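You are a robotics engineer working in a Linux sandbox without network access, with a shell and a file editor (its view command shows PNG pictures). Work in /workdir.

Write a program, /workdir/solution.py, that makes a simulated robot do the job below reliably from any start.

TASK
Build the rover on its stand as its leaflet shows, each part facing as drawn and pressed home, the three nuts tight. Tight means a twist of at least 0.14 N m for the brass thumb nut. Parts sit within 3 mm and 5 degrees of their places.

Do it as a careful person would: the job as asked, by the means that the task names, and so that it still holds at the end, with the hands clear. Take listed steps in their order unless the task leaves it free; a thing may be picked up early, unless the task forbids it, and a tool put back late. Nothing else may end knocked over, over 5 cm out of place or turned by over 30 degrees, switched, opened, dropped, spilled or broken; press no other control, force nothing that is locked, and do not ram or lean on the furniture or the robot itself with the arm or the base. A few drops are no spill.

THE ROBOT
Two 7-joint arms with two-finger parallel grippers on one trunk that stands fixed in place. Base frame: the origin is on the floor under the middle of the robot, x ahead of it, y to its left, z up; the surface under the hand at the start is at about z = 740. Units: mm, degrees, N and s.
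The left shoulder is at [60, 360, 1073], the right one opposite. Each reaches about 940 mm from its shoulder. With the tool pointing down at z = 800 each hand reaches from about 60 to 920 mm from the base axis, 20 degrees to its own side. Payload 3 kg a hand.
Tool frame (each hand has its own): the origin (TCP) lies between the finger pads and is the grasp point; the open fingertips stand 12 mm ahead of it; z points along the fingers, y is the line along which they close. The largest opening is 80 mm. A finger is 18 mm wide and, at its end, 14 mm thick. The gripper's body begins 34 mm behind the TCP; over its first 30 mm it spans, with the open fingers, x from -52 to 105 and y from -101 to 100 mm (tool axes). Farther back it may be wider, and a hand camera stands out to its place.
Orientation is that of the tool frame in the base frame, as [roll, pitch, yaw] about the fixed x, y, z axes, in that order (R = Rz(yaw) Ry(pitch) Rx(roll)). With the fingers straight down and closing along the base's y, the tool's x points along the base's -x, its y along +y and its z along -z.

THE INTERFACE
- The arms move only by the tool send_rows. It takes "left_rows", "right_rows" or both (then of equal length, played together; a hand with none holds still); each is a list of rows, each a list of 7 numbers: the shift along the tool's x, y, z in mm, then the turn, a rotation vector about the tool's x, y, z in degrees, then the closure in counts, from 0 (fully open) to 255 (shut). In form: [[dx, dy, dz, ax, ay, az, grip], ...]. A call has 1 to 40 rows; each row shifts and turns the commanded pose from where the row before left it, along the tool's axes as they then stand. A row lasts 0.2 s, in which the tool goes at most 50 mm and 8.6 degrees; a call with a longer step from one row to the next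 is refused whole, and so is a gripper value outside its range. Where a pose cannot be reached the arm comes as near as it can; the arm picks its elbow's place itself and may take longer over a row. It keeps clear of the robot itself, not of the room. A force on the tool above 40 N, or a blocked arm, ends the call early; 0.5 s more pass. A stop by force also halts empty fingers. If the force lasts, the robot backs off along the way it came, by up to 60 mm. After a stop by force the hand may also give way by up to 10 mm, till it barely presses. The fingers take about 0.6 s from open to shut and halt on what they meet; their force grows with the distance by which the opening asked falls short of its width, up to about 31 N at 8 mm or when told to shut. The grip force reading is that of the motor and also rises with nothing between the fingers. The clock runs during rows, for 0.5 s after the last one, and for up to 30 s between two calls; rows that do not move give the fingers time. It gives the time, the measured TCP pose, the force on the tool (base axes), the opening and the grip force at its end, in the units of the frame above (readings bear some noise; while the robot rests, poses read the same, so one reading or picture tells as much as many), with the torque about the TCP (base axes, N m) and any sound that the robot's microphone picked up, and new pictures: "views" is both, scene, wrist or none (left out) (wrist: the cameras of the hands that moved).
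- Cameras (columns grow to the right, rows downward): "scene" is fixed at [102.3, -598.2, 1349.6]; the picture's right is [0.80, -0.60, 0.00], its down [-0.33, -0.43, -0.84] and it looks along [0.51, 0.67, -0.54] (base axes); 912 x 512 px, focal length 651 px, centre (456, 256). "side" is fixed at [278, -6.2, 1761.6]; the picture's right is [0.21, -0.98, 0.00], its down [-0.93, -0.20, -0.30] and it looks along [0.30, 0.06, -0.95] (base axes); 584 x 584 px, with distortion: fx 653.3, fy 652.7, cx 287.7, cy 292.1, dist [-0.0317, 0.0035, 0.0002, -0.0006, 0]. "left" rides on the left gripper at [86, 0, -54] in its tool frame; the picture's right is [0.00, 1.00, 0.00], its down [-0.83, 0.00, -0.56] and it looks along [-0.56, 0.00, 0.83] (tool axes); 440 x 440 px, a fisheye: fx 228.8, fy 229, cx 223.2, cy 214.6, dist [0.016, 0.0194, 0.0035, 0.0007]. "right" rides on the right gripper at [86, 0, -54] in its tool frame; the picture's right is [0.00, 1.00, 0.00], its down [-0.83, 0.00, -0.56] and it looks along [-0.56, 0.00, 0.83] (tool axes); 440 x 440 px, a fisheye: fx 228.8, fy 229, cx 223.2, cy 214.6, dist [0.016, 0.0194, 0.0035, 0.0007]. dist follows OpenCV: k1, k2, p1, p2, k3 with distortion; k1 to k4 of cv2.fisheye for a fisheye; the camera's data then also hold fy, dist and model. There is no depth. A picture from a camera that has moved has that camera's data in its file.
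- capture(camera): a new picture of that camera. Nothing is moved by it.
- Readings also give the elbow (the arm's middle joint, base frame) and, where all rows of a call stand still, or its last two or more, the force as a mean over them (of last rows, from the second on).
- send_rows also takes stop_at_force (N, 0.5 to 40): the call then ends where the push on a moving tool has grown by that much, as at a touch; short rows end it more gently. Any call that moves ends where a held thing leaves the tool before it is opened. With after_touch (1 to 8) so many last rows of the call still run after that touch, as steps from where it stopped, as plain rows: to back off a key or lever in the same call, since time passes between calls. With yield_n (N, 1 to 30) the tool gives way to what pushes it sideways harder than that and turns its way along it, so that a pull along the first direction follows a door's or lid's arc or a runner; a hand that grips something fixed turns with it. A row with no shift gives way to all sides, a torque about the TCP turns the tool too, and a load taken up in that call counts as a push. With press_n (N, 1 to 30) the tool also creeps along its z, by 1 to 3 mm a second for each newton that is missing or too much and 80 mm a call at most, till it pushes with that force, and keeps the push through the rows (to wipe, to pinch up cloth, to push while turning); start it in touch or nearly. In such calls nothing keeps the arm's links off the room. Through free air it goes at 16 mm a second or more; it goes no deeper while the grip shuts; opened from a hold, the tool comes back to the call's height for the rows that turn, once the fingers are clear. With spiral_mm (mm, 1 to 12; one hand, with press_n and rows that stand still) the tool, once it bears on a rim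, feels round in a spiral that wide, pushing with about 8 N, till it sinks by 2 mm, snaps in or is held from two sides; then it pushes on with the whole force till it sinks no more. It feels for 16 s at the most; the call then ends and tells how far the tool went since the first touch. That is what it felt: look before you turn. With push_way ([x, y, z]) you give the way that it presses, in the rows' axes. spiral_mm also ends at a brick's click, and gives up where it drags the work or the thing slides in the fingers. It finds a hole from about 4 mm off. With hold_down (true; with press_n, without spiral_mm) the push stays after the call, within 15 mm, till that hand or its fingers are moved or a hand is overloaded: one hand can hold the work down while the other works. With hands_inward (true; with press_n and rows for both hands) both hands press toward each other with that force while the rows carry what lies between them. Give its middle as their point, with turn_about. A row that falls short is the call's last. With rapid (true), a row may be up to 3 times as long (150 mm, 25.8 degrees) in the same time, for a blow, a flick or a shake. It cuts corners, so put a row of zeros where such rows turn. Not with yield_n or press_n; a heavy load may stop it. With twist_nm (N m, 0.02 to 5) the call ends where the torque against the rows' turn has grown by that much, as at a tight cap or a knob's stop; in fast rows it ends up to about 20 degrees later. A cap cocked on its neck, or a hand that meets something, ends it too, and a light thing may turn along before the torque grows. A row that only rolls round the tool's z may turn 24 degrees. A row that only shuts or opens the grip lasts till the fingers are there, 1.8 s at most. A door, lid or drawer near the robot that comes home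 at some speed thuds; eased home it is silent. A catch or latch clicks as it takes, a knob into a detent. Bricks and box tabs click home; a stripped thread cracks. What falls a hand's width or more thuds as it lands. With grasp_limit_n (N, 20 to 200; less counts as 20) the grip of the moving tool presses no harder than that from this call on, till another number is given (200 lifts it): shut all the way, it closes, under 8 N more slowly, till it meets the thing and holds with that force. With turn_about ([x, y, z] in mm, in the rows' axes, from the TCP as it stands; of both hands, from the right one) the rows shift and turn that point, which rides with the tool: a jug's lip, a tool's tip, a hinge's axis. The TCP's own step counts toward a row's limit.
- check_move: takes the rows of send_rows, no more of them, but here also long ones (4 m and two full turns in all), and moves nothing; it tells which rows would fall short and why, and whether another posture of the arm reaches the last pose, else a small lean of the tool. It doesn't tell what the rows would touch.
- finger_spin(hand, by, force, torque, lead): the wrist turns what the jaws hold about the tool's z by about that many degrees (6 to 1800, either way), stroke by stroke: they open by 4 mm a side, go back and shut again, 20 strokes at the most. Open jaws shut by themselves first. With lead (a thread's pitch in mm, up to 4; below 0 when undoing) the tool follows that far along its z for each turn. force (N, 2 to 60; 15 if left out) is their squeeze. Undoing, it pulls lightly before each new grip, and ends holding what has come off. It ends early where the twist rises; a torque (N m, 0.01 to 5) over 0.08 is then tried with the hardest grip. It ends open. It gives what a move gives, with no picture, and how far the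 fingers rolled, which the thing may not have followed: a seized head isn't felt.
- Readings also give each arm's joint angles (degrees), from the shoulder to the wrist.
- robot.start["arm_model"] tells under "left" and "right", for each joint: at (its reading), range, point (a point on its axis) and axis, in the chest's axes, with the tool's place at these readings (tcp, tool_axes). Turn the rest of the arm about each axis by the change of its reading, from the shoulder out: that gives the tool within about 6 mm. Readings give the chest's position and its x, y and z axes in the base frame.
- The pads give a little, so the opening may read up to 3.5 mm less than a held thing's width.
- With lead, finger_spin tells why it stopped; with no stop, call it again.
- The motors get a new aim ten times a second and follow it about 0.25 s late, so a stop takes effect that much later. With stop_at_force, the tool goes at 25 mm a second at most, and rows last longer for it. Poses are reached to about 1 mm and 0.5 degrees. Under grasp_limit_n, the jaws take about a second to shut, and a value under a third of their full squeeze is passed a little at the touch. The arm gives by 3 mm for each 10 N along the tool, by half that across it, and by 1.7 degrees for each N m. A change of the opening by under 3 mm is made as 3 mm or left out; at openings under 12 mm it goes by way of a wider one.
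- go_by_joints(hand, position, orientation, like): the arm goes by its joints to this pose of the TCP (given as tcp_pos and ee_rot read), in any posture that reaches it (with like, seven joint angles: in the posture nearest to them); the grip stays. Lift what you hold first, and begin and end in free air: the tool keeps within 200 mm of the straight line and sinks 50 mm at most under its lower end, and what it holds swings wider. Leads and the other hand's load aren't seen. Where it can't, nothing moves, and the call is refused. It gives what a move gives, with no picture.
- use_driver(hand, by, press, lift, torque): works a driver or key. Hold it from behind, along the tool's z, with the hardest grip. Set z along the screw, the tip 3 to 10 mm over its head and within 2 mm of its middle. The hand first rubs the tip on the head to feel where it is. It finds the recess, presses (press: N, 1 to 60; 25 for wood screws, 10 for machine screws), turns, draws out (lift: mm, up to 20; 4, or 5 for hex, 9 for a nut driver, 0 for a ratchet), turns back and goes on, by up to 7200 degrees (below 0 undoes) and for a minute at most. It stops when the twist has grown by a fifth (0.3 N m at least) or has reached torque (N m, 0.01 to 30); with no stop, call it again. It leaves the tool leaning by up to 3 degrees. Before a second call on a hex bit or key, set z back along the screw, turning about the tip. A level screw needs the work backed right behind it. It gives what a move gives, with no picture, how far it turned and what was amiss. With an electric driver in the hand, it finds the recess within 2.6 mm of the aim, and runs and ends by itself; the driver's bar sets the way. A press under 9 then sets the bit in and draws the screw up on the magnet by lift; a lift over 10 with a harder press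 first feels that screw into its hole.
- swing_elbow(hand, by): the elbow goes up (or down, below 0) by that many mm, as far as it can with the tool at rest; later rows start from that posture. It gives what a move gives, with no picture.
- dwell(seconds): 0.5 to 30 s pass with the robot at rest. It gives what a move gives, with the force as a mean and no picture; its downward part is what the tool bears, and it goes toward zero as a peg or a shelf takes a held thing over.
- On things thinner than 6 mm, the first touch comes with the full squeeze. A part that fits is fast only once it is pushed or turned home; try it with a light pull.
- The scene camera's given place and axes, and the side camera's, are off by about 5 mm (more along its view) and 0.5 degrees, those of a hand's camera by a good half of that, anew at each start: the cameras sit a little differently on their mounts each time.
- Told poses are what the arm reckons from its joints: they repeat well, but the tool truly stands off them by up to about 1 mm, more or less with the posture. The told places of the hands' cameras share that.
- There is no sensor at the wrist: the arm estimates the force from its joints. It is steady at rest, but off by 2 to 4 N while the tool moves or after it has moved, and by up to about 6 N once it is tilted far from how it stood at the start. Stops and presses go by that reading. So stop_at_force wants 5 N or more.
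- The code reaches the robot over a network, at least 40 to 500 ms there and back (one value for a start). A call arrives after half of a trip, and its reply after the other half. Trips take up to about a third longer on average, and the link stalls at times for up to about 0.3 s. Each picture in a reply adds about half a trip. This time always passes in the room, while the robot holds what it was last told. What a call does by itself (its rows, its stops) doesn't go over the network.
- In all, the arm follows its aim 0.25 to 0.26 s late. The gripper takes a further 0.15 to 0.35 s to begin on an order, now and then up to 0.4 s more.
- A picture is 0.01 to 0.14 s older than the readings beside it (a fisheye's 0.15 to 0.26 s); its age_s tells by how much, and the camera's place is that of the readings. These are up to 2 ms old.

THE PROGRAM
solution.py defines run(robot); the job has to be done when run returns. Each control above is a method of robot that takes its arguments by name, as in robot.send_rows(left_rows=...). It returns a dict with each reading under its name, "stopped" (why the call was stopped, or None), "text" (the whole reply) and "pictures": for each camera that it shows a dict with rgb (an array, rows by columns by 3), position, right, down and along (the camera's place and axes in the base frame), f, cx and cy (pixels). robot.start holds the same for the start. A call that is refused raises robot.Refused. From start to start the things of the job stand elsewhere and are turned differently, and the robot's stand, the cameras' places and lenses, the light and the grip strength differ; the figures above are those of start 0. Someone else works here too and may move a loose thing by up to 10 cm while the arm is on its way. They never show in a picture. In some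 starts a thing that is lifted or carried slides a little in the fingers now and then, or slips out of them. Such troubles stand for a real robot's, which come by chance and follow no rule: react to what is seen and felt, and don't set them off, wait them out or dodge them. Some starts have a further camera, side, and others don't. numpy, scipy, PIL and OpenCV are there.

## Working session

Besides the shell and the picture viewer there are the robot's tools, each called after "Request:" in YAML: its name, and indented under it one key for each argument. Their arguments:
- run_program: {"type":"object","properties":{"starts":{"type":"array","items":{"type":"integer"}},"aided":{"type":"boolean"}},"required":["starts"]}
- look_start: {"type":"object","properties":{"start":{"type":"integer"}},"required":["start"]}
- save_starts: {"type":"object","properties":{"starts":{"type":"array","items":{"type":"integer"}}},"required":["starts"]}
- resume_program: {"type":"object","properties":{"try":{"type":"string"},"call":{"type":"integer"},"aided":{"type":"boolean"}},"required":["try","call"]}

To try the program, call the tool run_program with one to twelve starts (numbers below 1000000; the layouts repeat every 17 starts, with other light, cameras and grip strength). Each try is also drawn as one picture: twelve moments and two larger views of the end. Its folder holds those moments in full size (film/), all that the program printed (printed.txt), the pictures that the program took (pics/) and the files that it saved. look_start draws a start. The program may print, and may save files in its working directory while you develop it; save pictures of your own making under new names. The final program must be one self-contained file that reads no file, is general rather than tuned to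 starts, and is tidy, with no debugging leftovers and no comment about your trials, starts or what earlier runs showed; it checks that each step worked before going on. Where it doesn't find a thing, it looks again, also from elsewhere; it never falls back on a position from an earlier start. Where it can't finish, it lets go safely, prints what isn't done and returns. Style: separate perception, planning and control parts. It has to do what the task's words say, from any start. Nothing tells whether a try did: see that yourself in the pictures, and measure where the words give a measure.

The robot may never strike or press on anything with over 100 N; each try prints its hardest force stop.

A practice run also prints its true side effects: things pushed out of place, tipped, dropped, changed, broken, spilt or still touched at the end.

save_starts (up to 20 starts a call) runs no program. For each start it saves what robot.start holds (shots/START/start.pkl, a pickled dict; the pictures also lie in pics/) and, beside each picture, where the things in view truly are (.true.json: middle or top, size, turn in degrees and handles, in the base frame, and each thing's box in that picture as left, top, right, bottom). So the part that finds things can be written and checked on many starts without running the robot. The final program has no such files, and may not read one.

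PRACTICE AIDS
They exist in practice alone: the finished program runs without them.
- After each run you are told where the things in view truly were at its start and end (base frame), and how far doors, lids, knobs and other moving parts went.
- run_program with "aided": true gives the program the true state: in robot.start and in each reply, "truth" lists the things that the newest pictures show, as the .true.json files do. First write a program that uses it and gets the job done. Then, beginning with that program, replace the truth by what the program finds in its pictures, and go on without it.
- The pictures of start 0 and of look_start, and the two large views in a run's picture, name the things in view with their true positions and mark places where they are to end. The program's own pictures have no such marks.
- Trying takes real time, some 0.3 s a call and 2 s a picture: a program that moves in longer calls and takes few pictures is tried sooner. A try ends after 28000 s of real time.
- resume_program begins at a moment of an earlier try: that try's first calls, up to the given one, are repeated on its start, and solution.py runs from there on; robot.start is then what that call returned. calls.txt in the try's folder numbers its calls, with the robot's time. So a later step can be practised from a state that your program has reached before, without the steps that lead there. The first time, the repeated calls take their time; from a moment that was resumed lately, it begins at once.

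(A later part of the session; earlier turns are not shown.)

Request:
run_program:
  starts: [215,216,217,218,219,220,221,222,223,224,225,226]

```text
start 215: the program ran to its end; ended at 1471 s after 925 calls; force stops 0; side effects: none; picture: runs/024_start215/film.png
truly, at the start (base frame, mm): controller deck middle [749.0, 145.0, 750.0], turned 0.0 degrees; spacer sleeve middle [517.0, 177.0, 754.0], turned 7.0 degrees; spacer sleeve middle [461.0, 96.0, 754.0], turned -178.0 degrees; spacer sleeve middle [511.0, -294.0, 754.0], turned 7.0 degrees; yellow gear motor middle [643.0, 197.0, 751.0], turned -135.0 degrees; rover wheel middle [606.0, 95.0, 771.0], turned 0.0 degrees; battery middle [520.0, 57.0, 747.0], turned -122.0 degrees; blue gear motor middle [552.0, -374.0, 751.0], turned -13.0 degrees; rover wheel middle [606.0, -235.0, 771.0], turned -180.0 degrees; battery middle [467.0, 203.0, 747.0], turned -73.0 degrees; brass thumb nut middle [542.0, -123.0, 748.0], turned -100.0 degrees; brass thumb nut middle [628.0, -172.0, 748.0], turned -58.0 degrees; brass thumb nut middle [688.0, -221.0, 748.0], turned -72.0 degrees; driver module middle [519.0, -10.0, 750.0], turned 43.0 degrees; radio module middle [529.0, -221.0, 760.0], turned -148.0 degrees; range sensor middle [631.0, -326.0, 754.0], turned -116.0 degrees
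truly, at the end (base frame, mm): controller deck middle [696.0, -69.0, 808.0], turned -90.0 degrees; spacer sleeve middle [656.0, -29.0, 784.0], turned 89.0 degrees; spacer sleeve middle [657.0, -111.0, 784.0], turned 120.0 degrees; spacer sleeve middle [739.0, -69.0, 784.0], turned 31.0 degrees; yellow gear motor middle [724.0, -31.0, 781.0], turned -89.0 degrees; rover wheel middle [744.0, -6.0, 781.0], turned 1.0 degrees; battery middle [640.0, -70.0, 779.0], turned -90.0 degrees; blue gear motor middle [725.0, -107.0, 781.0], turned -90.0 degrees; rover wheel middle [745.0, -132.0, 781.0], turned 0.0 degrees; battery middle [672.0, -70.0, 779.0], turned -90.0 degrees; brass thumb nut middle [656.0, -29.0, 809.0], turned -78.0 degrees; brass thumb nut middle [657.0, -111.0, 809.0], turned 0.0 degrees; brass thumb nut middle [738.0, -69.0, 809.0], turned -94.0 degrees; driver module middle [708.0, -36.0, 812.0], turned -90.0 degrees; radio module middle [709.0, -102.0, 821.0], turned -90.0 degrees; range sensor middle [651.0, -69.0, 816.0], turned -90.0 degrees

start 216: the program ran to its end; ended at 2054 s after 1120 calls; force stops 0; side effects: none; picture: runs/024_start216/film.png
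truly, at the start (base frame, mm): controller deck middle [829.0, 130.0, 750.0], turned -81.0 degrees; spacer sleeve middle [562.0, -247.0, 754.0], turned 166.0 degrees; spacer sleeve middle [749.0, -164.0, 754.0], turned -21.0 degrees; spacer sleeve middle [583.0, -11.0, 754.0], turned -109.0 degrees; yellow gear motor middle [629.0, -98.0, 751.0], turned -176.0 degrees; rover wheel middle [706.0, 95.0, 771.0], turned 0.0 degrees; battery middle [572.0, 102.0, 747.0], turned -57.0 degrees; blue gear motor middle [793.0, -348.0, 751.0], turned -164.0 degrees; rover wheel middle [706.0, -235.0, 771.0], turned -180.0 degrees; battery middle [682.0, 235.0, 747.0], turned -106.0 degrees; brass thumb nut middle [612.0, -275.0, 748.0], turned 110.0 degrees; brass thumb nut middle [628.0, 103.0, 748.0], turned 83.0 degrees; brass thumb nut middle [890.0, -276.0, 748.0], turned 136.0 degrees; driver module middle [766.0, -276.0, 750.0], turned -128.0 degrees; radio module middle [798.0, -192.0, 760.0], turned -111.0 degrees; range sensor middle [851.0, -180.0, 754.0], turned -81.0 degrees
truly, at the end (base frame, mm): controller deck middle [796.0, -69.0, 808.0], turned -89.0 degrees; spacer sleeve middle [756.0, -28.0, 784.0], turned -129.0 degrees; spacer sleeve middle [756.0, -110.0, 784.0], turned -31.0 degrees; spacer sleeve middle [838.0, -69.0, 784.0], turned 13.0 degrees; yellow gear motor middle [824.0, -31.0, 781.0], turned -89.0 degrees; rover wheel middle [843.0, -6.0, 781.0], turned -180.0 degrees; battery middle [740.0, -70.0, 779.0], turned -90.0 degrees; blue gear motor middle [824.0, -107.0, 781.0], turned -90.0 degrees; rover wheel middle [844.0, -132.0, 781.0], turned 0.0 degrees; battery middle [772.0, -69.0, 780.0], turned -90.0 degrees; brass thumb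 nut middle [838.0, -69.0, 809.0], turned 56.0 degrees; brass thumb nut middle [756.0, -29.0, 809.0], turned 139.0 degrees; brass thumb nut middle [756.0, -111.0, 809.0], turned -164.0 degrees; driver module middle [807.0, -36.0, 812.0], turned -89.0 degrees; radio module middle [808.0, -102.0, 821.0], turned -90.0 degrees; range sensor middle [750.0, -69.0, 816.0], turned -90.0 degrees

start 217: the program ran to its end; ended at 1574 s after 998 calls; force stops 0; side effects: none; picture: runs/024_start217/film.png
truly, at the start (base frame, mm): controller deck middle [722.0, 299.0, 750.0], turned -37.0 degrees; spacer sleeve middle [591.0, -221.0, 754.0], turned -106.0 degrees; spacer sleeve middle [789.0, 9.0, 754.0], turned 161.0 degrees; spacer sleeve middle [500.0, -71.0, 754.0], turned 106.0 degrees; yellow gear motor middle [691.0, 149.0, 751.0], turned 109.0 degrees; rover wheel middle [606.0, 195.0, 771.0], turned 0.0 degrees; battery middle [540.0, 153.0, 747.0], turned -84.0 degrees; blue gear motor middle [458.0, 60.0, 751.0], turned -21.0 degrees; rover wheel middle [606.0, -135.0, 771.0], turned -180.0 degrees; battery middle [509.0, 225.0, 747.0], turned -65.0 degrees; brass thumb nut middle [731.0, -126.0, 748.0], turned 90.0 degrees; brass thumb nut middle [673.0, -219.0, 748.0], turned 46.0 degrees; brass thumb nut middle [665.0, -171.0, 748.0], turned -91.0 degrees; driver module middle [801.0, -77.0, 750.0], turned 100.0 degrees; radio module middle [828.0, -254.0, 760.0], turned -40.0 degrees; range sensor middle [764.0, -178.0, 754.0], turned -17.0 degrees
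truly, at the end (base frame, mm): controller deck middle [696.0, 31.0, 808.0], turned -90.0 degrees; spacer sleeve middle [656.0, 71.0, 784.0], turned -51.0 degrees; spacer sleeve middle [656.0, -10.0, 784.0], turned 80.0 degrees; spacer sleeve middle [738.0, 31.0, 784.0], turned 118.0 degrees; yellow gear motor middle [724.0, 69.0, 781.0], turned -90.0 degrees; rover wheel middle [744.0, 94.0, 781.0], turned -180.0 degrees; battery middle [640.0, 30.0, 779.0], turned -90.0 degrees; blue gear motor middle [725.0, -7.0, 781.0], turned -89.0 degrees; rover wheel middle [745.0, -32.0, 781.0], turned 1.0 degrees; brass thumb nut middle [738.0, 31.0, 809.0], turned 101.0 degrees; brass thumb nut middle [656.0, 71.0, 809.0], turned 53.0 degrees; brass thumb nut middle [657.0, -11.0, 809.0], turned -29.0 degrees; driver module middle [708.0, 64.0, 812.0], turned -90.0 degrees; radio module middle [708.0, -2.0, 821.0], turned -90.0 degrees; range sensor middle [651.0, 31.0, 816.0], turned -90.0 degrees; bumper middle [609.0, 30.0, 779.0], turned -90.0 degrees

start 218: the program ran to its end; ended at 1594 s after 1011 calls; force stops 0; side effects: none; picture: runs/024_start218/film.png
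truly, at the start (base frame, mm): controller deck middle [725.0, 208.0, 750.0], turned 160.0 degrees; spacer sleeve middle [539.0, 26.0, 754.0], turned -2.0 degrees; spacer sleeve middle [590.0, -328.0, 754.0], turned 111.0 degrees; spacer sleeve middle [468.0, -196.0, 754.0], turned 44.0 degrees; yellow gear motor middle [508.0, -40.0, 751.0], turned 179.0 degrees; rover wheel middle [606.0, 95.0, 771.0], turned 0.0 degrees; battery middle [562.0, 176.0, 747.0], turned -67.0 degrees; blue gear motor middle [561.0, -164.0, 751.0], turned 169.0 degrees; rover wheel middle [606.0, -235.0, 771.0], turned -180.0 degrees; battery middle [500.0, 213.0, 747.0], turned -72.0 degrees; brass thumb nut middle [508.0, -254.0, 748.0], turned 169.0 degrees; brass thumb nut middle [796.0, -239.0, 748.0], turned -69.0 degrees; brass thumb nut middle [633.0, -190.0, 748.0], turned -133.0 degrees; driver module middle [684.0, 53.0, 750.0], turned -30.0 degrees; radio module middle [702.0, -324.0, 760.0], turned -53.0 degrees; range sensor middle [754.0, -245.0, 754.0], turned 93.0 degrees
truly, at the end (base frame, mm): controller deck middle [696.0, -69.0, 808.0], turned -90.0 degrees; spacer sleeve middle [738.0, -69.0, 784.0], turned -18.0 degrees; spacer sleeve middle [656.0, -28.0, 784.0], turned 167.0 degrees; spacer sleeve middle [656.0, -110.0, 784.0], turned 82.0 degrees; yellow gear motor middle [724.0, -31.0, 781.0], turned -90.0 degrees; rover wheel middle [744.0, -6.0, 781.0], turned 1.0 degrees; battery middle [640.0, -70.0, 779.0], turned -90.0 degrees; blue gear motor middle [725.0, -107.0, 781.0], turned -89.0 degrees; rover wheel middle [745.0, -132.0, 781.0], turned -179.0 degrees; battery middle [672.0, -69.0, 779.0], turned -90.0 degrees; brass thumb nut middle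 [656.0, -29.0, 809.0], turned -174.0 degrees; brass thumb nut middle [657.0, -111.0, 809.0], turned -2.0 degrees; brass thumb nut middle [738.0, -69.0, 809.0], turned 178.0 degrees; driver module middle [708.0, -36.0, 812.0], turned -89.0 degrees; radio module middle [708.0, -102.0, 821.0], turned -90.0 degrees; range sensor middle [651.0, -69.0, 816.0], turned -90.0 degrees

start 219: the program ran to its end; ended at 1442 s after 1028 calls; force stops 0; side effects: none; picture: runs/024_start219/film.png
truly, at the start (base frame, mm): controller deck middle [728.0, 73.0, 750.0], turned 3.0 degrees; spacer sleeve middle [585.0, -165.0, 754.0], turned 140.0 degrees; spacer sleeve middle [723.0, 167.0, 754.0], turned -151.0 degrees; spacer sleeve middle [482.0, -146.0, 754.0], turned -47.0 degrees; yellow gear motor middle [482.0, 244.0, 751.0], turned 69.0 degrees; rover wheel middle [606.0, 95.0, 771.0], turned 0.0 degrees; battery middle [620.0, 243.0, 747.0], turned -124.0 degrees; blue gear motor middle [708.0, -307.0, 751.0], turned 45.0 degrees; rover wheel middle [606.0, -235.0, 771.0], turned -180.0 degrees; battery middle [545.0, 177.0, 747.0], turned -130.0 degrees; brass thumb nut middle [788.0, -200.0, 748.0], turned 97.0 degrees; brass thumb nut middle [556.0, -344.0, 748.0], turned -106.0 degrees; brass thumb nut middle [534.0, -239.0, 748.0], turned 69.0 degrees; driver module middle [477.0, -89.0, 750.0], turned 64.0 degrees; radio module middle [530.0, -177.0, 760.0], turned -124.0 degrees; range sensor middle [578.0, -287.0, 754.0], turned -156.0 degrees
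truly, at the end (base frame, mm): controller deck middle [696.0, -69.0, 808.0], turned -89.0 degrees; spacer sleeve middle [738.0, -69.0, 784.0], turned 116.0 degrees; spacer sleeve middle [656.0, -29.0, 784.0], turned 156.0 degrees; spacer sleeve middle [657.0, -111.0, 784.0], turned -19.0 degrees; yellow gear motor middle [724.0, -31.0, 781.0], turned -89.0 degrees; rover wheel middle [743.0, -6.0, 781.0], turned -179.0 degrees; battery middle [640.0, -70.0, 779.0], turned -89.0 degrees; blue gear motor middle [724.0, -107.0, 781.0], turned -90.0 degrees; rover wheel middle [745.0, -132.0, 781.0], turned -180.0 degrees; battery middle [672.0, -70.0, 779.0], turned -90.0 degrees; brass thumb nut middle [738.0, -69.0, 809.0], turned -172.0 degrees; brass thumb nut middle [656.0, -29.0, 809.0], turned -64.0 degrees; brass thumb nut middle [657.0, -111.0, 809.0], turned 32.0 degrees; driver module middle [708.0, -36.0, 812.0], turned -89.0 degrees; radio module middle [709.0, -102.0, 821.0], turned -91.0 degrees; range sensor middle [651.0, -69.0, 816.0], turned -89.0 degrees

start 220: the program ran to its end; ended at 1488 s after 1014 calls; force stops 0; side effects: none; picture: runs/024_start220/film.png
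truly, at the start (base frame, mm): controller deck middle [744.0, 257.0, 750.0], turned -91.0 degrees; spacer sleeve middle [448.0, -89.0, 754.0], turned -75.0 degrees; spacer sleeve middle [667.0, -119.0, 754.0], turned 112.0 degrees; spacer sleeve middle [600.0, -62.0, 754.0], turned 107.0 degrees; yellow gear motor middle [686.0, 356.0, 751.0], turned -101.0 degrees; rover wheel middle [606.0, 195.0, 771.0], turned 0.0 degrees; battery middle [578.0, 321.0, 747.0], turned -85.0 degrees; blue gear motor middle [735.0, -175.0, 751.0], turned -51.0 degrees; rover wheel middle [606.0, -135.0, 771.0], turned -180.0 degrees; battery middle [517.0, 320.0, 747.0], turned -82.0 degrees; brass thumb nut middle [591.0, 140.0, 748.0], turned 161.0 degrees; brass thumb nut middle [734.0, -103.0, 748.0], turned 87.0 degrees; brass thumb nut middle [642.0, -201.0, 748.0], turned 174.0 degrees; driver module middle [522.0, -17.0, 750.0], turned 39.0 degrees; radio module middle [536.0, -227.0, 760.0], turned 166.0 degrees; range sensor middle [857.0, -185.0, 754.0], turned -70.0 degrees
truly, at the end (base frame, mm): controller deck middle [695.0, 31.0, 808.0], turned -90.0 degrees; spacer sleeve middle [655.0, -10.0, 784.0], turned -97.0 degrees; spacer sleeve middle [656.0, 72.0, 784.0], turned 153.0 degrees; spacer sleeve middle [737.0, 31.0, 784.0], turned 143.0 degrees; yellow gear motor middle [724.0, 69.0, 781.0], turned -90.0 degrees; rover wheel middle [744.0, 94.0, 781.0], turned 180.0 degrees; battery middle [640.0, 31.0, 779.0], turned -90.0 degrees; blue gear motor middle [724.0, -7.0, 781.0], turned -90.0 degrees; rover wheel middle [744.0, -32.0, 781.0], turned 179.0 degrees; brass thumb nut middle [738.0, 31.0, 809.0], turned 158.0 degrees; brass thumb nut middle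 [656.0, 72.0, 809.0], turned 103.0 degrees; brass thumb nut middle [656.0, -10.0, 809.0], turned -179.0 degrees; driver module middle [707.0, 64.0, 812.0], turned -90.0 degrees; radio module middle [707.0, -2.0, 821.0], turned -90.0 degrees; range sensor middle [650.0, 31.0, 816.0], turned -90.0 degrees; bumper middle [608.0, 31.0, 779.0], turned -90.0 degrees

start 221: the program ran to its end; ended at 1785 s after 1246 calls; force stops 0; side effects: none; picture: runs/024_start221/film.png
truly, at the start (base frame, mm): controller deck middle [740.0, 272.0, 750.0], turned -91.0 degrees; spacer sleeve middle [620.0, -192.0, 754.0], turned -126.0 degrees; spacer sleeve middle [525.0, 17.0, 754.0], turned -173.0 degrees; spacer sleeve middle [548.0, 172.0, 754.0], turned 18.0 degrees; yellow gear motor middle [613.0, 308.0, 751.0], turned 98.0 degrees; rover wheel middle [606.0, 195.0, 771.0], turned 0.0 degrees; battery middle [539.0, 302.0, 747.0], turned -74.0 degrees; blue gear motor middle [493.0, -108.0, 751.0], turned -42.0 degrees; rover wheel middle [606.0, -135.0, 771.0], turned -180.0 degrees; battery middle [475.0, 159.0, 747.0], turned -117.0 degrees; brass thumb nut middle [751.0, -111.0, 748.0], turned -59.0 degrees; brass thumb nut middle [491.0, -251.0, 748.0], turned 114.0 degrees; brass thumb nut middle [685.0, -128.0, 748.0], turned -168.0 degrees; driver module middle [757.0, -258.0, 750.0], turned -96.0 degrees; radio module middle [574.0, -77.0, 760.0], turned 115.0 degrees; range sensor middle [518.0, 90.0, 754.0], turned -136.0 degrees
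truly, at the end (base frame, mm): controller deck middle [696.0, 30.0, 808.0], turned -90.0 degrees; spacer sleeve middle [656.0, 71.0, 784.0], turned -102.0 degrees; spacer sleeve middle [739.0, 31.0, 784.0], turned -164.0 degrees; spacer sleeve middle [656.0, -11.0, 784.0], turned 51.0 degrees; yellow gear motor middle [724.0, 69.0, 781.0], turned -90.0 degrees; rover wheel middle [744.0, 94.0, 781.0], turned -180.0 degrees; battery middle [672.0, 30.0, 779.0], turned -90.0 degrees; blue gear motor middle [724.0, -7.0, 781.0], turned -90.0 degrees; rover wheel middle [744.0, -32.0, 781.0], turned 0.0 degrees; battery middle [640.0, 30.0, 779.0], turned -90.0 degrees; brass thumb nut middle [656.0, -11.0, 809.0], turned 33.0 degrees; brass thumb nut middle [656.0, 71.0, 809.0], turned -27.0 degrees; brass thumb nut middle [738.0, 31.0, 809.0], turned -133.0 degrees; driver module middle [708.0, 63.0, 812.0], turned -89.0 degrees; radio module middle [708.0, -2.0, 821.0], turned -89.0 degrees; range sensor middle [651.0, 30.0, 816.0], turned -90.0 degrees

start 222: the program ran to its end; ended at 1401 s after 906 calls; force stops 0; side effects: none; picture: runs/024_start222/film.png
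truly, at the start (base frame, mm): controller deck middle [761.0, 223.0, 750.0], turned -100.0 degrees; spacer sleeve middle [503.0, -288.0, 754.0], turned 176.0 degrees; spacer sleeve middle [550.0, -4.0, 754.0], turned 4.0 degrees; spacer sleeve middle [673.0, -216.0, 754.0], turned 2.0 degrees; yellow gear motor middle [693.0, 110.0, 751.0], turned 1.0 degrees; rover wheel middle [606.0, 145.0, 771.0], turned 0.0 degrees; battery middle [657.0, 275.0, 747.0], turned -79.0 degrees; blue gear motor middle [644.0, -261.0, 751.0], turned 89.0 degrees; rover wheel middle [606.0, -185.0, 771.0], turned -180.0 degrees; battery middle [478.0, 233.0, 747.0], turned -76.0 degrees; brass thumb nut middle [511.0, -236.0, 748.0], turned -13.0 degrees; brass thumb nut middle [468.0, 70.0, 748.0], turned 155.0 degrees; brass thumb nut middle [665.0, -130.0, 748.0], turned 97.0 degrees; driver module middle [737.0, -193.0, 750.0], turned 143.0 degrees; radio module middle [497.0, -63.0, 760.0], turned 65.0 degrees; range sensor middle [840.0, -276.0, 754.0], turned 108.0 degrees
truly, at the end (base frame, mm): controller deck middle [696.0, -20.0, 808.0], turned -90.0 degrees; spacer sleeve middle [657.0, -60.0, 784.0], turned -128.0 degrees; spacer sleeve middle [739.0, -19.0, 784.0], turned 2.0 degrees; spacer sleeve middle [656.0, 21.0, 784.0], turned 77.0 degrees; yellow gear motor middle [724.0, 19.0, 781.0], turned -89.0 degrees; rover wheel middle [743.0, 44.0, 781.0], turned -179.0 degrees; battery middle [640.0, -20.0, 779.0], turned -90.0 degrees; blue gear motor middle [725.0, -57.0, 781.0], turned -90.0 degrees; rover wheel middle [745.0, -82.0, 781.0], turned 1.0 degrees; battery middle [672.0, -20.0, 779.0], turned -90.0 degrees; brass thumb nut middle [657.0, -61.0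, 809.0], turned 52.0 degrees; brass thumb nut middle [738.0, -19.0, 809.0], turned 175.0 degrees; brass thumb nut middle [656.0, 21.0, 809.0], turned 91.0 degrees; driver module middle [708.0, 13.0, 812.0], turned -89.0 degrees; radio module middle [709.0, -53.0, 821.0], turned -90.0 degrees; range sensor middle [651.0, -20.0, 816.0], turned -90.0 degrees

start 223: the program ran to its end; ended at 1889 s after 1238 calls; force stops 0; side effects: none; picture: runs/024_start223/film.png
truly, at the start (base frame, mm): controller deck middle [844.0, 175.0, 750.0], turned 173.0 degrees; spacer sleeve middle [799.0, 83.0, 754.0], turned 175.0 degrees; spacer sleeve middle [641.0, -123.0, 754.0], turned -46.0 degrees; spacer sleeve middle [805.0, -231.0, 754.0], turned -3.0 degrees; yellow gear motor middle [607.0, 165.0, 751.0], turned -86.0 degrees; rover wheel middle [706.0, 145.0, 771.0], turned 0.0 degrees; battery middle [678.0, 252.0, 747.0], turned -101.0 degrees; blue gear motor middle [784.0, -126.0, 751.0], turned 72.0 degrees; rover wheel middle [706.0, -185.0, 771.0], turned -180.0 degrees; battery middle [583.0, 258.0, 747.0], turned -110.0 degrees; brass thumb nut middle [605.0, -235.0, 748.0], turned -30.0 degrees; brass thumb nut middle [615.0, 24.0, 748.0], turned 51.0 degrees; brass thumb nut middle [691.0, 79.0, 748.0], turned -8.0 degrees; driver module middle [870.0, -122.0, 750.0], turned 104.0 degrees; radio module middle [704.0, -132.0, 760.0], turned -137.0 degrees; range sensor middle [829.0, -300.0, 754.0], turned -139.0 degrees
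truly, at the end (base frame, mm): controller deck middle [796.0, -20.0, 808.0], turned -90.0 degrees; spacer sleeve middle [756.0, 21.0, 784.0], turned 155.0 degrees; spacer sleeve middle [838.0, -19.0, 784.0], turned 65.0 degrees; spacer sleeve middle [757.0, -61.0, 784.0], turned 56.0 degrees; yellow gear motor middle [824.0, 19.0, 781.0], turned -90.0 degrees; rover wheel middle [844.0, 44.0, 781.0], turned -180.0 degrees; battery middle [740.0, -20.0, 779.0], turned -90.0 degrees; blue gear motor middle [824.0, -57.0, 781.0], turned -90.0 degrees; rover wheel middle [845.0, -82.0, 781.0], turned 0.0 degrees; battery middle [772.0, -20.0, 779.0], turned -89.0 degrees; brass thumb nut middle [838.0, -19.0, 809.0], turned -168.0 degrees; brass thumb nut middle [756.0, 21.0, 809.0], turned 26.0 degrees; brass thumb nut middle [756.0, -61.0, 809.0], turned 3.0 degrees; driver module middle [808.0, 13.0, 812.0], turned -89.0 degrees; radio module middle [808.0, -53.0, 821.0], turned -89.0 degrees; range sensor middle [751.0, -20.0, 816.0], turned -90.0 degrees

start 224: the program ran to its end; ended at 1468 s after 992 calls; force stops 0; side effects: none; picture: runs/024_start224/film.png
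truly, at the start (base frame, mm): controller deck middle [766.0, 197.0, 750.0], turned 109.0 degrees; spacer sleeve middle [539.0, -133.0, 754.0], turned -3.0 degrees; spacer sleeve middle [594.0, -91.0, 754.0], turned -38.0 degrees; spacer sleeve middle [723.0, -154.0, 754.0], turned 165.0 degrees; yellow gear motor middle [637.0, 233.0, 751.0], turned -78.0 degrees; rover wheel middle [656.0, 95.0, 771.0], turned 0.0 degrees; battery middle [664.0, 155.0, 747.0], turned -73.0 degrees; blue gear motor middle [575.0, -12.0, 751.0], turned -152.0 degrees; rover wheel middle [656.0, -235.0, 771.0], turned -180.0 degrees; battery middle [551.0, 195.0, 747.0], turned -97.0 degrees; brass thumb nut middle [556.0, 79.0, 748.0], turned 156.0 degrees; brass thumb nut middle [524.0, -192.0, 748.0], turned -92.0 degrees; brass thumb nut middle [678.0, -330.0, 748.0], turned -107.0 degrees; driver module middle [768.0, -202.0, 750.0], turned 128.0 degrees; radio module middle [799.0, -326.0, 760.0], turned 70.0 degrees; range sensor middle [769.0, 77.0, 754.0], turned -89.0 degrees
truly, at the end (base frame, mm): controller deck middle [746.0, -69.0, 808.0], turned -90.0 degrees; spacer sleeve middle [788.0, -69.0, 784.0], turned 131.0 degrees; spacer sleeve middle [705.0, -28.0, 784.0], turned -64.0 degrees; spacer sleeve middle [706.0, -110.0, 784.0], turned 160.0 degrees; yellow gear motor middle [774.0, -31.0, 781.0], turned -91.0 degrees; rover wheel middle [794.0, -6.0, 781.0], turned 179.0 degrees; battery middle [690.0, -69.0, 779.0], turned -90.0 degrees; blue gear motor middle [774.0, -107.0, 781.0], turned -90.0 degrees; rover wheel middle [794.0, -132.0, 781.0], turned 179.0 degrees; battery middle [722.0, -69.0, 779.0], turned -90.0 degrees; brass thumb nut middle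 [788.0, -69.0, 809.0], turned 153.0 degrees; brass thumb nut middle [706.0, -110.0, 809.0], turned -32.0 degrees; brass thumb nut middle [706.0, -28.0, 809.0], turned -85.0 degrees; driver module middle [757.0, -36.0, 812.0], turned -90.0 degrees; radio module middle [758.0, -102.0, 821.0], turned -90.0 degrees; range sensor middle [700.0, -69.0, 816.0], turned -90.0 degrees

start 225: the program ran to its end; ended at 1263 s after 900 calls; force stops 0; side effects: none; picture: runs/024_start225/film.png
truly, at the start (base frame, mm): controller deck middle [746.0, 104.0, 750.0], turned -93.0 degrees; spacer sleeve middle [559.0, -194.0, 754.0], turned 42.0 degrees; spacer sleeve middle [758.0, 4.0, 754.0], turned -19.0 degrees; spacer sleeve middle [600.0, -226.0, 754.0], turned 104.0 degrees; yellow gear motor middle [621.0, 145.0, 751.0], turned -86.0 degrees; rover wheel middle [606.0, 45.0, 771.0], turned 0.0 degrees; battery middle [534.0, 177.0, 747.0], turned -106.0 degrees; blue gear motor middle [764.0, -274.0, 751.0], turned -132.0 degrees; rover wheel middle [606.0, -285.0, 771.0], turned -180.0 degrees; battery middle [472.0, 27.0, 747.0], turned -118.0 degrees; brass thumb nut middle [661.0, -231.0, 748.0], turned -120.0 degrees; brass thumb nut middle [563.0, -367.0, 748.0], turned 174.0 degrees; brass thumb nut middle [540.0, -68.0, 748.0], turned 34.0 degrees; driver module middle [771.0, -377.0, 750.0], turned -169.0 degrees; radio module middle [493.0, -311.0, 760.0], turned -162.0 degrees; range sensor middle [536.0, -232.0, 754.0], turned 11.0 degrees
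truly, at the end (base frame, mm): controller deck middle [696.0, -119.0, 808.0], turned -90.0 degrees; spacer sleeve middle [738.0, -119.0, 784.0], turned 30.0 degrees; spacer sleeve middle [657.0, -160.0, 784.0], turned 46.0 degrees; spacer sleeve middle [656.0, -79.0, 784.0], turned 135.0 degrees; yellow gear motor middle [724.0, -81.0, 781.0], turned -90.0 degrees; rover wheel middle [744.0, -56.0, 781.0], turned 1.0 degrees; battery middle [672.0, -120.0, 779.0], turned -88.0 degrees; blue gear motor middle [725.0, -157.0, 781.0], turned -90.0 degrees; rover wheel middle [745.0, -182.0, 781.0], turned -180.0 degrees; battery middle [640.0, -120.0, 779.0], turned -89.0 degrees; brass thumb nut middle [657.0, -161.0, 809.0], turned -109.0 degrees; brass thumb nut middle [656.0, -79.0, 809.0], turned -125.0 degrees; brass thumb nut middle [738.0, -119.0, 809.0], turned 52.0 degrees; driver module middle [708.0, -86.0, 812.0], turned -90.0 degrees; radio module middle [708.0, -152.0, 821.0], turned -89.0 degrees; range sensor middle [651.0, -120.0, 816.0], turned -89.0 degrees

start 226: the program ran to its end; ended at 1703 s after 1003 calls; force stops 0; side effects: none; picture: runs/024_start226/film.png
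truly, at the start (base frame, mm): controller deck middle [790.0, 195.0, 750.0], turned 132.0 degrees; spacer sleeve middle [793.0, -158.0, 754.0], turned 127.0 degrees; spacer sleeve middle [554.0, -69.0, 754.0], turned -155.0 degrees; spacer sleeve middle [634.0, 36.0, 754.0], turned 171.0 degrees; yellow gear motor middle [695.0, 33.0, 751.0], turned -108.0 degrees; rover wheel middle [656.0, 95.0, 771.0], turned 0.0 degrees; battery middle [607.0, 177.0, 747.0], turned -117.0 degrees; blue gear motor middle [822.0, -338.0, 751.0], turned -80.0 degrees; rover wheel middle [656.0, -235.0, 771.0], turned -180.0 degrees; battery middle [532.0, 172.0, 747.0], turned -109.0 degrees; brass thumb nut middle [590.0, -240.0, 748.0], turned 28.0 degrees; brass thumb nut middle [546.0, 62.0, 748.0], turned 73.0 degrees; brass thumb nut middle [500.0, -122.0, 748.0], turned -57.0 degrees; driver module middle [631.0, -173.0, 750.0], turned 106.0 degrees; radio module middle [654.0, -334.0, 760.0], turned -20.0 degrees; range sensor middle [848.0, 23.0, 754.0], turned 108.0 degrees
truly, at the end (base frame, mm): controller deck middle [746.0, -70.0, 808.0], turned -89.0 degrees; spacer sleeve middle [707.0, -111.0, 784.0], turned 112.0 degrees; spacer sleeve middle [706.0, -29.0, 784.0], turned 180.0 degrees; spacer sleeve middle [788.0, -69.0, 784.0], turned -169.0 degrees; yellow gear motor middle [774.0, -31.0, 781.0], turned -90.0 degrees; rover wheel middle [793.0, -6.0, 781.0], turned -180.0 degrees; battery middle [690.0, -70.0, 779.0], turned -89.0 degrees; blue gear motor middle [774.0, -107.0, 781.0], turned -90.0 degrees; rover wheel middle [795.0, -132.0, 781.0], turned -180.0 degrees; battery middle [722.0, -70.0, 779.0], turned -89.0 degrees; brass thumb nut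 middle [706.0, -111.0, 809.0], turned 79.0 degrees; brass thumb nut middle [788.0, -69.0, 809.0], turned 37.0 degrees; brass thumb nut middle [706.0, -29.0, 809.0], turned -139.0 degrees; driver module middle [757.0, -36.0, 812.0], turned -89.0 degrees; radio module middle [758.0, -102.0, 821.0], turned -88.0 degrees; range sensor middle [701.0, -70.0, 816.0], turned -89.0 degrees
```

```bash
cd /workdir; for d in runs/024_start*; do echo "== $d"; cat $d/printed.txt | cut -c1-220; done; ls runs/024_start215 runs/024_start215/film
```

```text
== runs/024_start215
== runs/024_start216
== runs/024_start217
== runs/024_start218
== runs/024_start219
== runs/024_start220
== runs/024_start221
== runs/024_start222
== runs/024_start223
== runs/024_start224
== runs/024_start225
== runs/024_start226
runs/024_start215:
calls.txt
film
film.png
pics
printed.txt
solution.py

runs/024_start215/film:
00_0s.png
01_39s.png
02_124s.png
03_174s.png
04_241s.png
05_339s.png
06_518s.png
07_712s.png
08_876s.png
09_1023s.png
10_1263s.png
11_1471s.png
```

View /workdir/runs/024_start215/film.png

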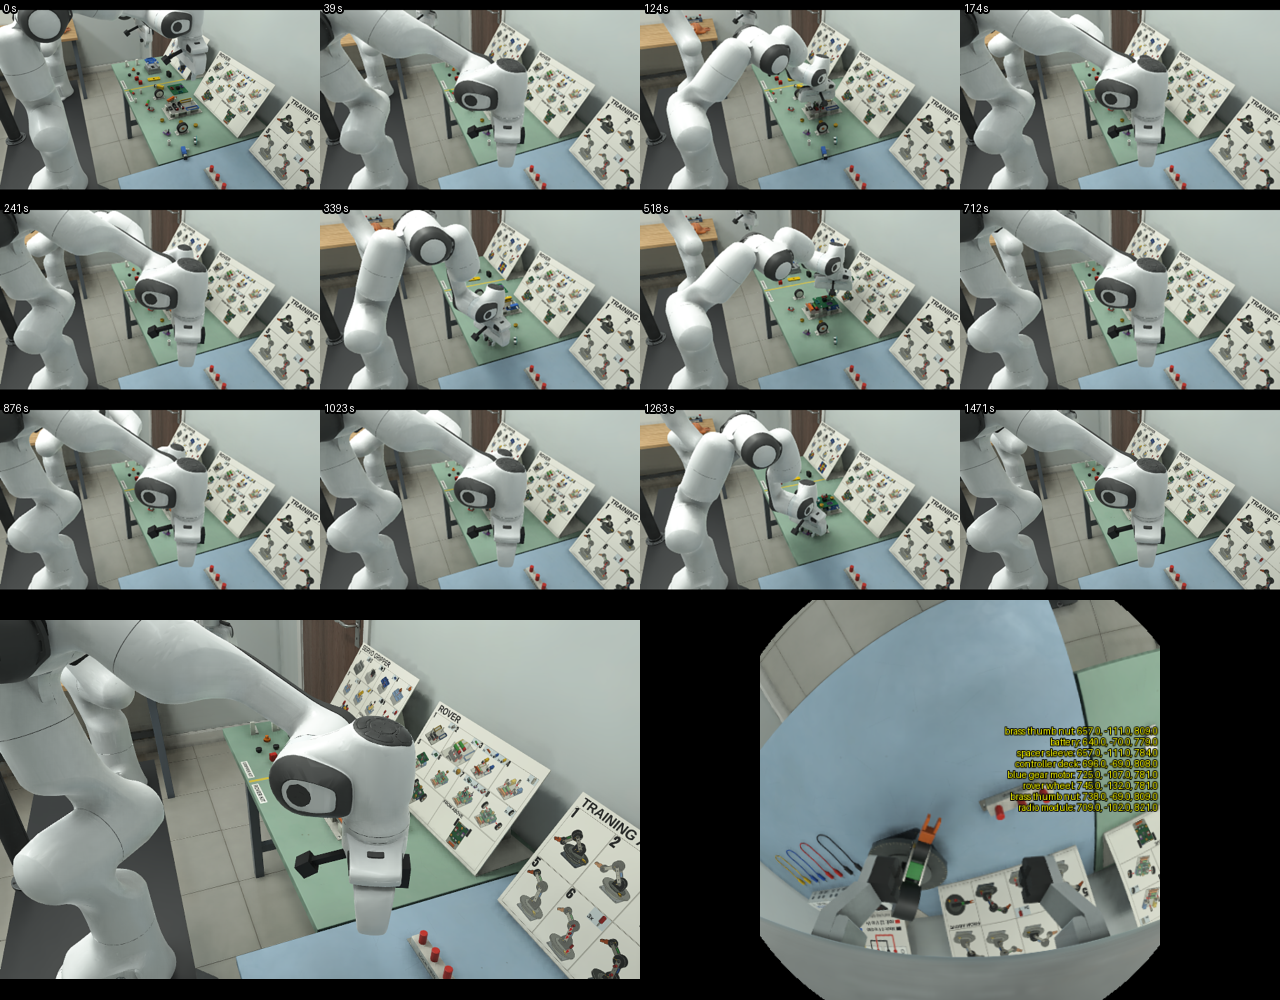

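```bash
cd /workdir; ls runs/024_start215/pics | wc -l; ls runs/024_start215/pics | tail -24; tail -15 runs/024_start215/calls.txt | cut -c1-200; sed -n '/^def run/,$p' solution.py
```

```text
230
924_right.json
924_right.png
930_right.json
930_right.png
934_right.json
934_right.png
937_right.json
937_right.png
941_right.json
941_right.png
945_right.json
945_right.png
948_right.json
948_right.png
954_right.json
954_right.png
971_right.json
971_right.png
975_right.json
975_right.png
978_right.json
978_right.png
980_right.json
980_right.png
911 1446.9 s send_rows
912 1447.1 s capture
913 1449.9 s send_rows
914 1450.8 s send_rows
915 1451.8 s send_rows
916 1452.0 s capture
917 1456.6 s send_rows
918 1457.6 s send_rows
919 1457.8 s capture
920 1461.2 s send_rows
921 1461.4 s capture
922 1466.8 s send_rows
923 1468.5 s send_rows
924 1469.6 s send_rows
925 1470.7 s send_rows
def run(robot):
    Builder(robot).build()
```

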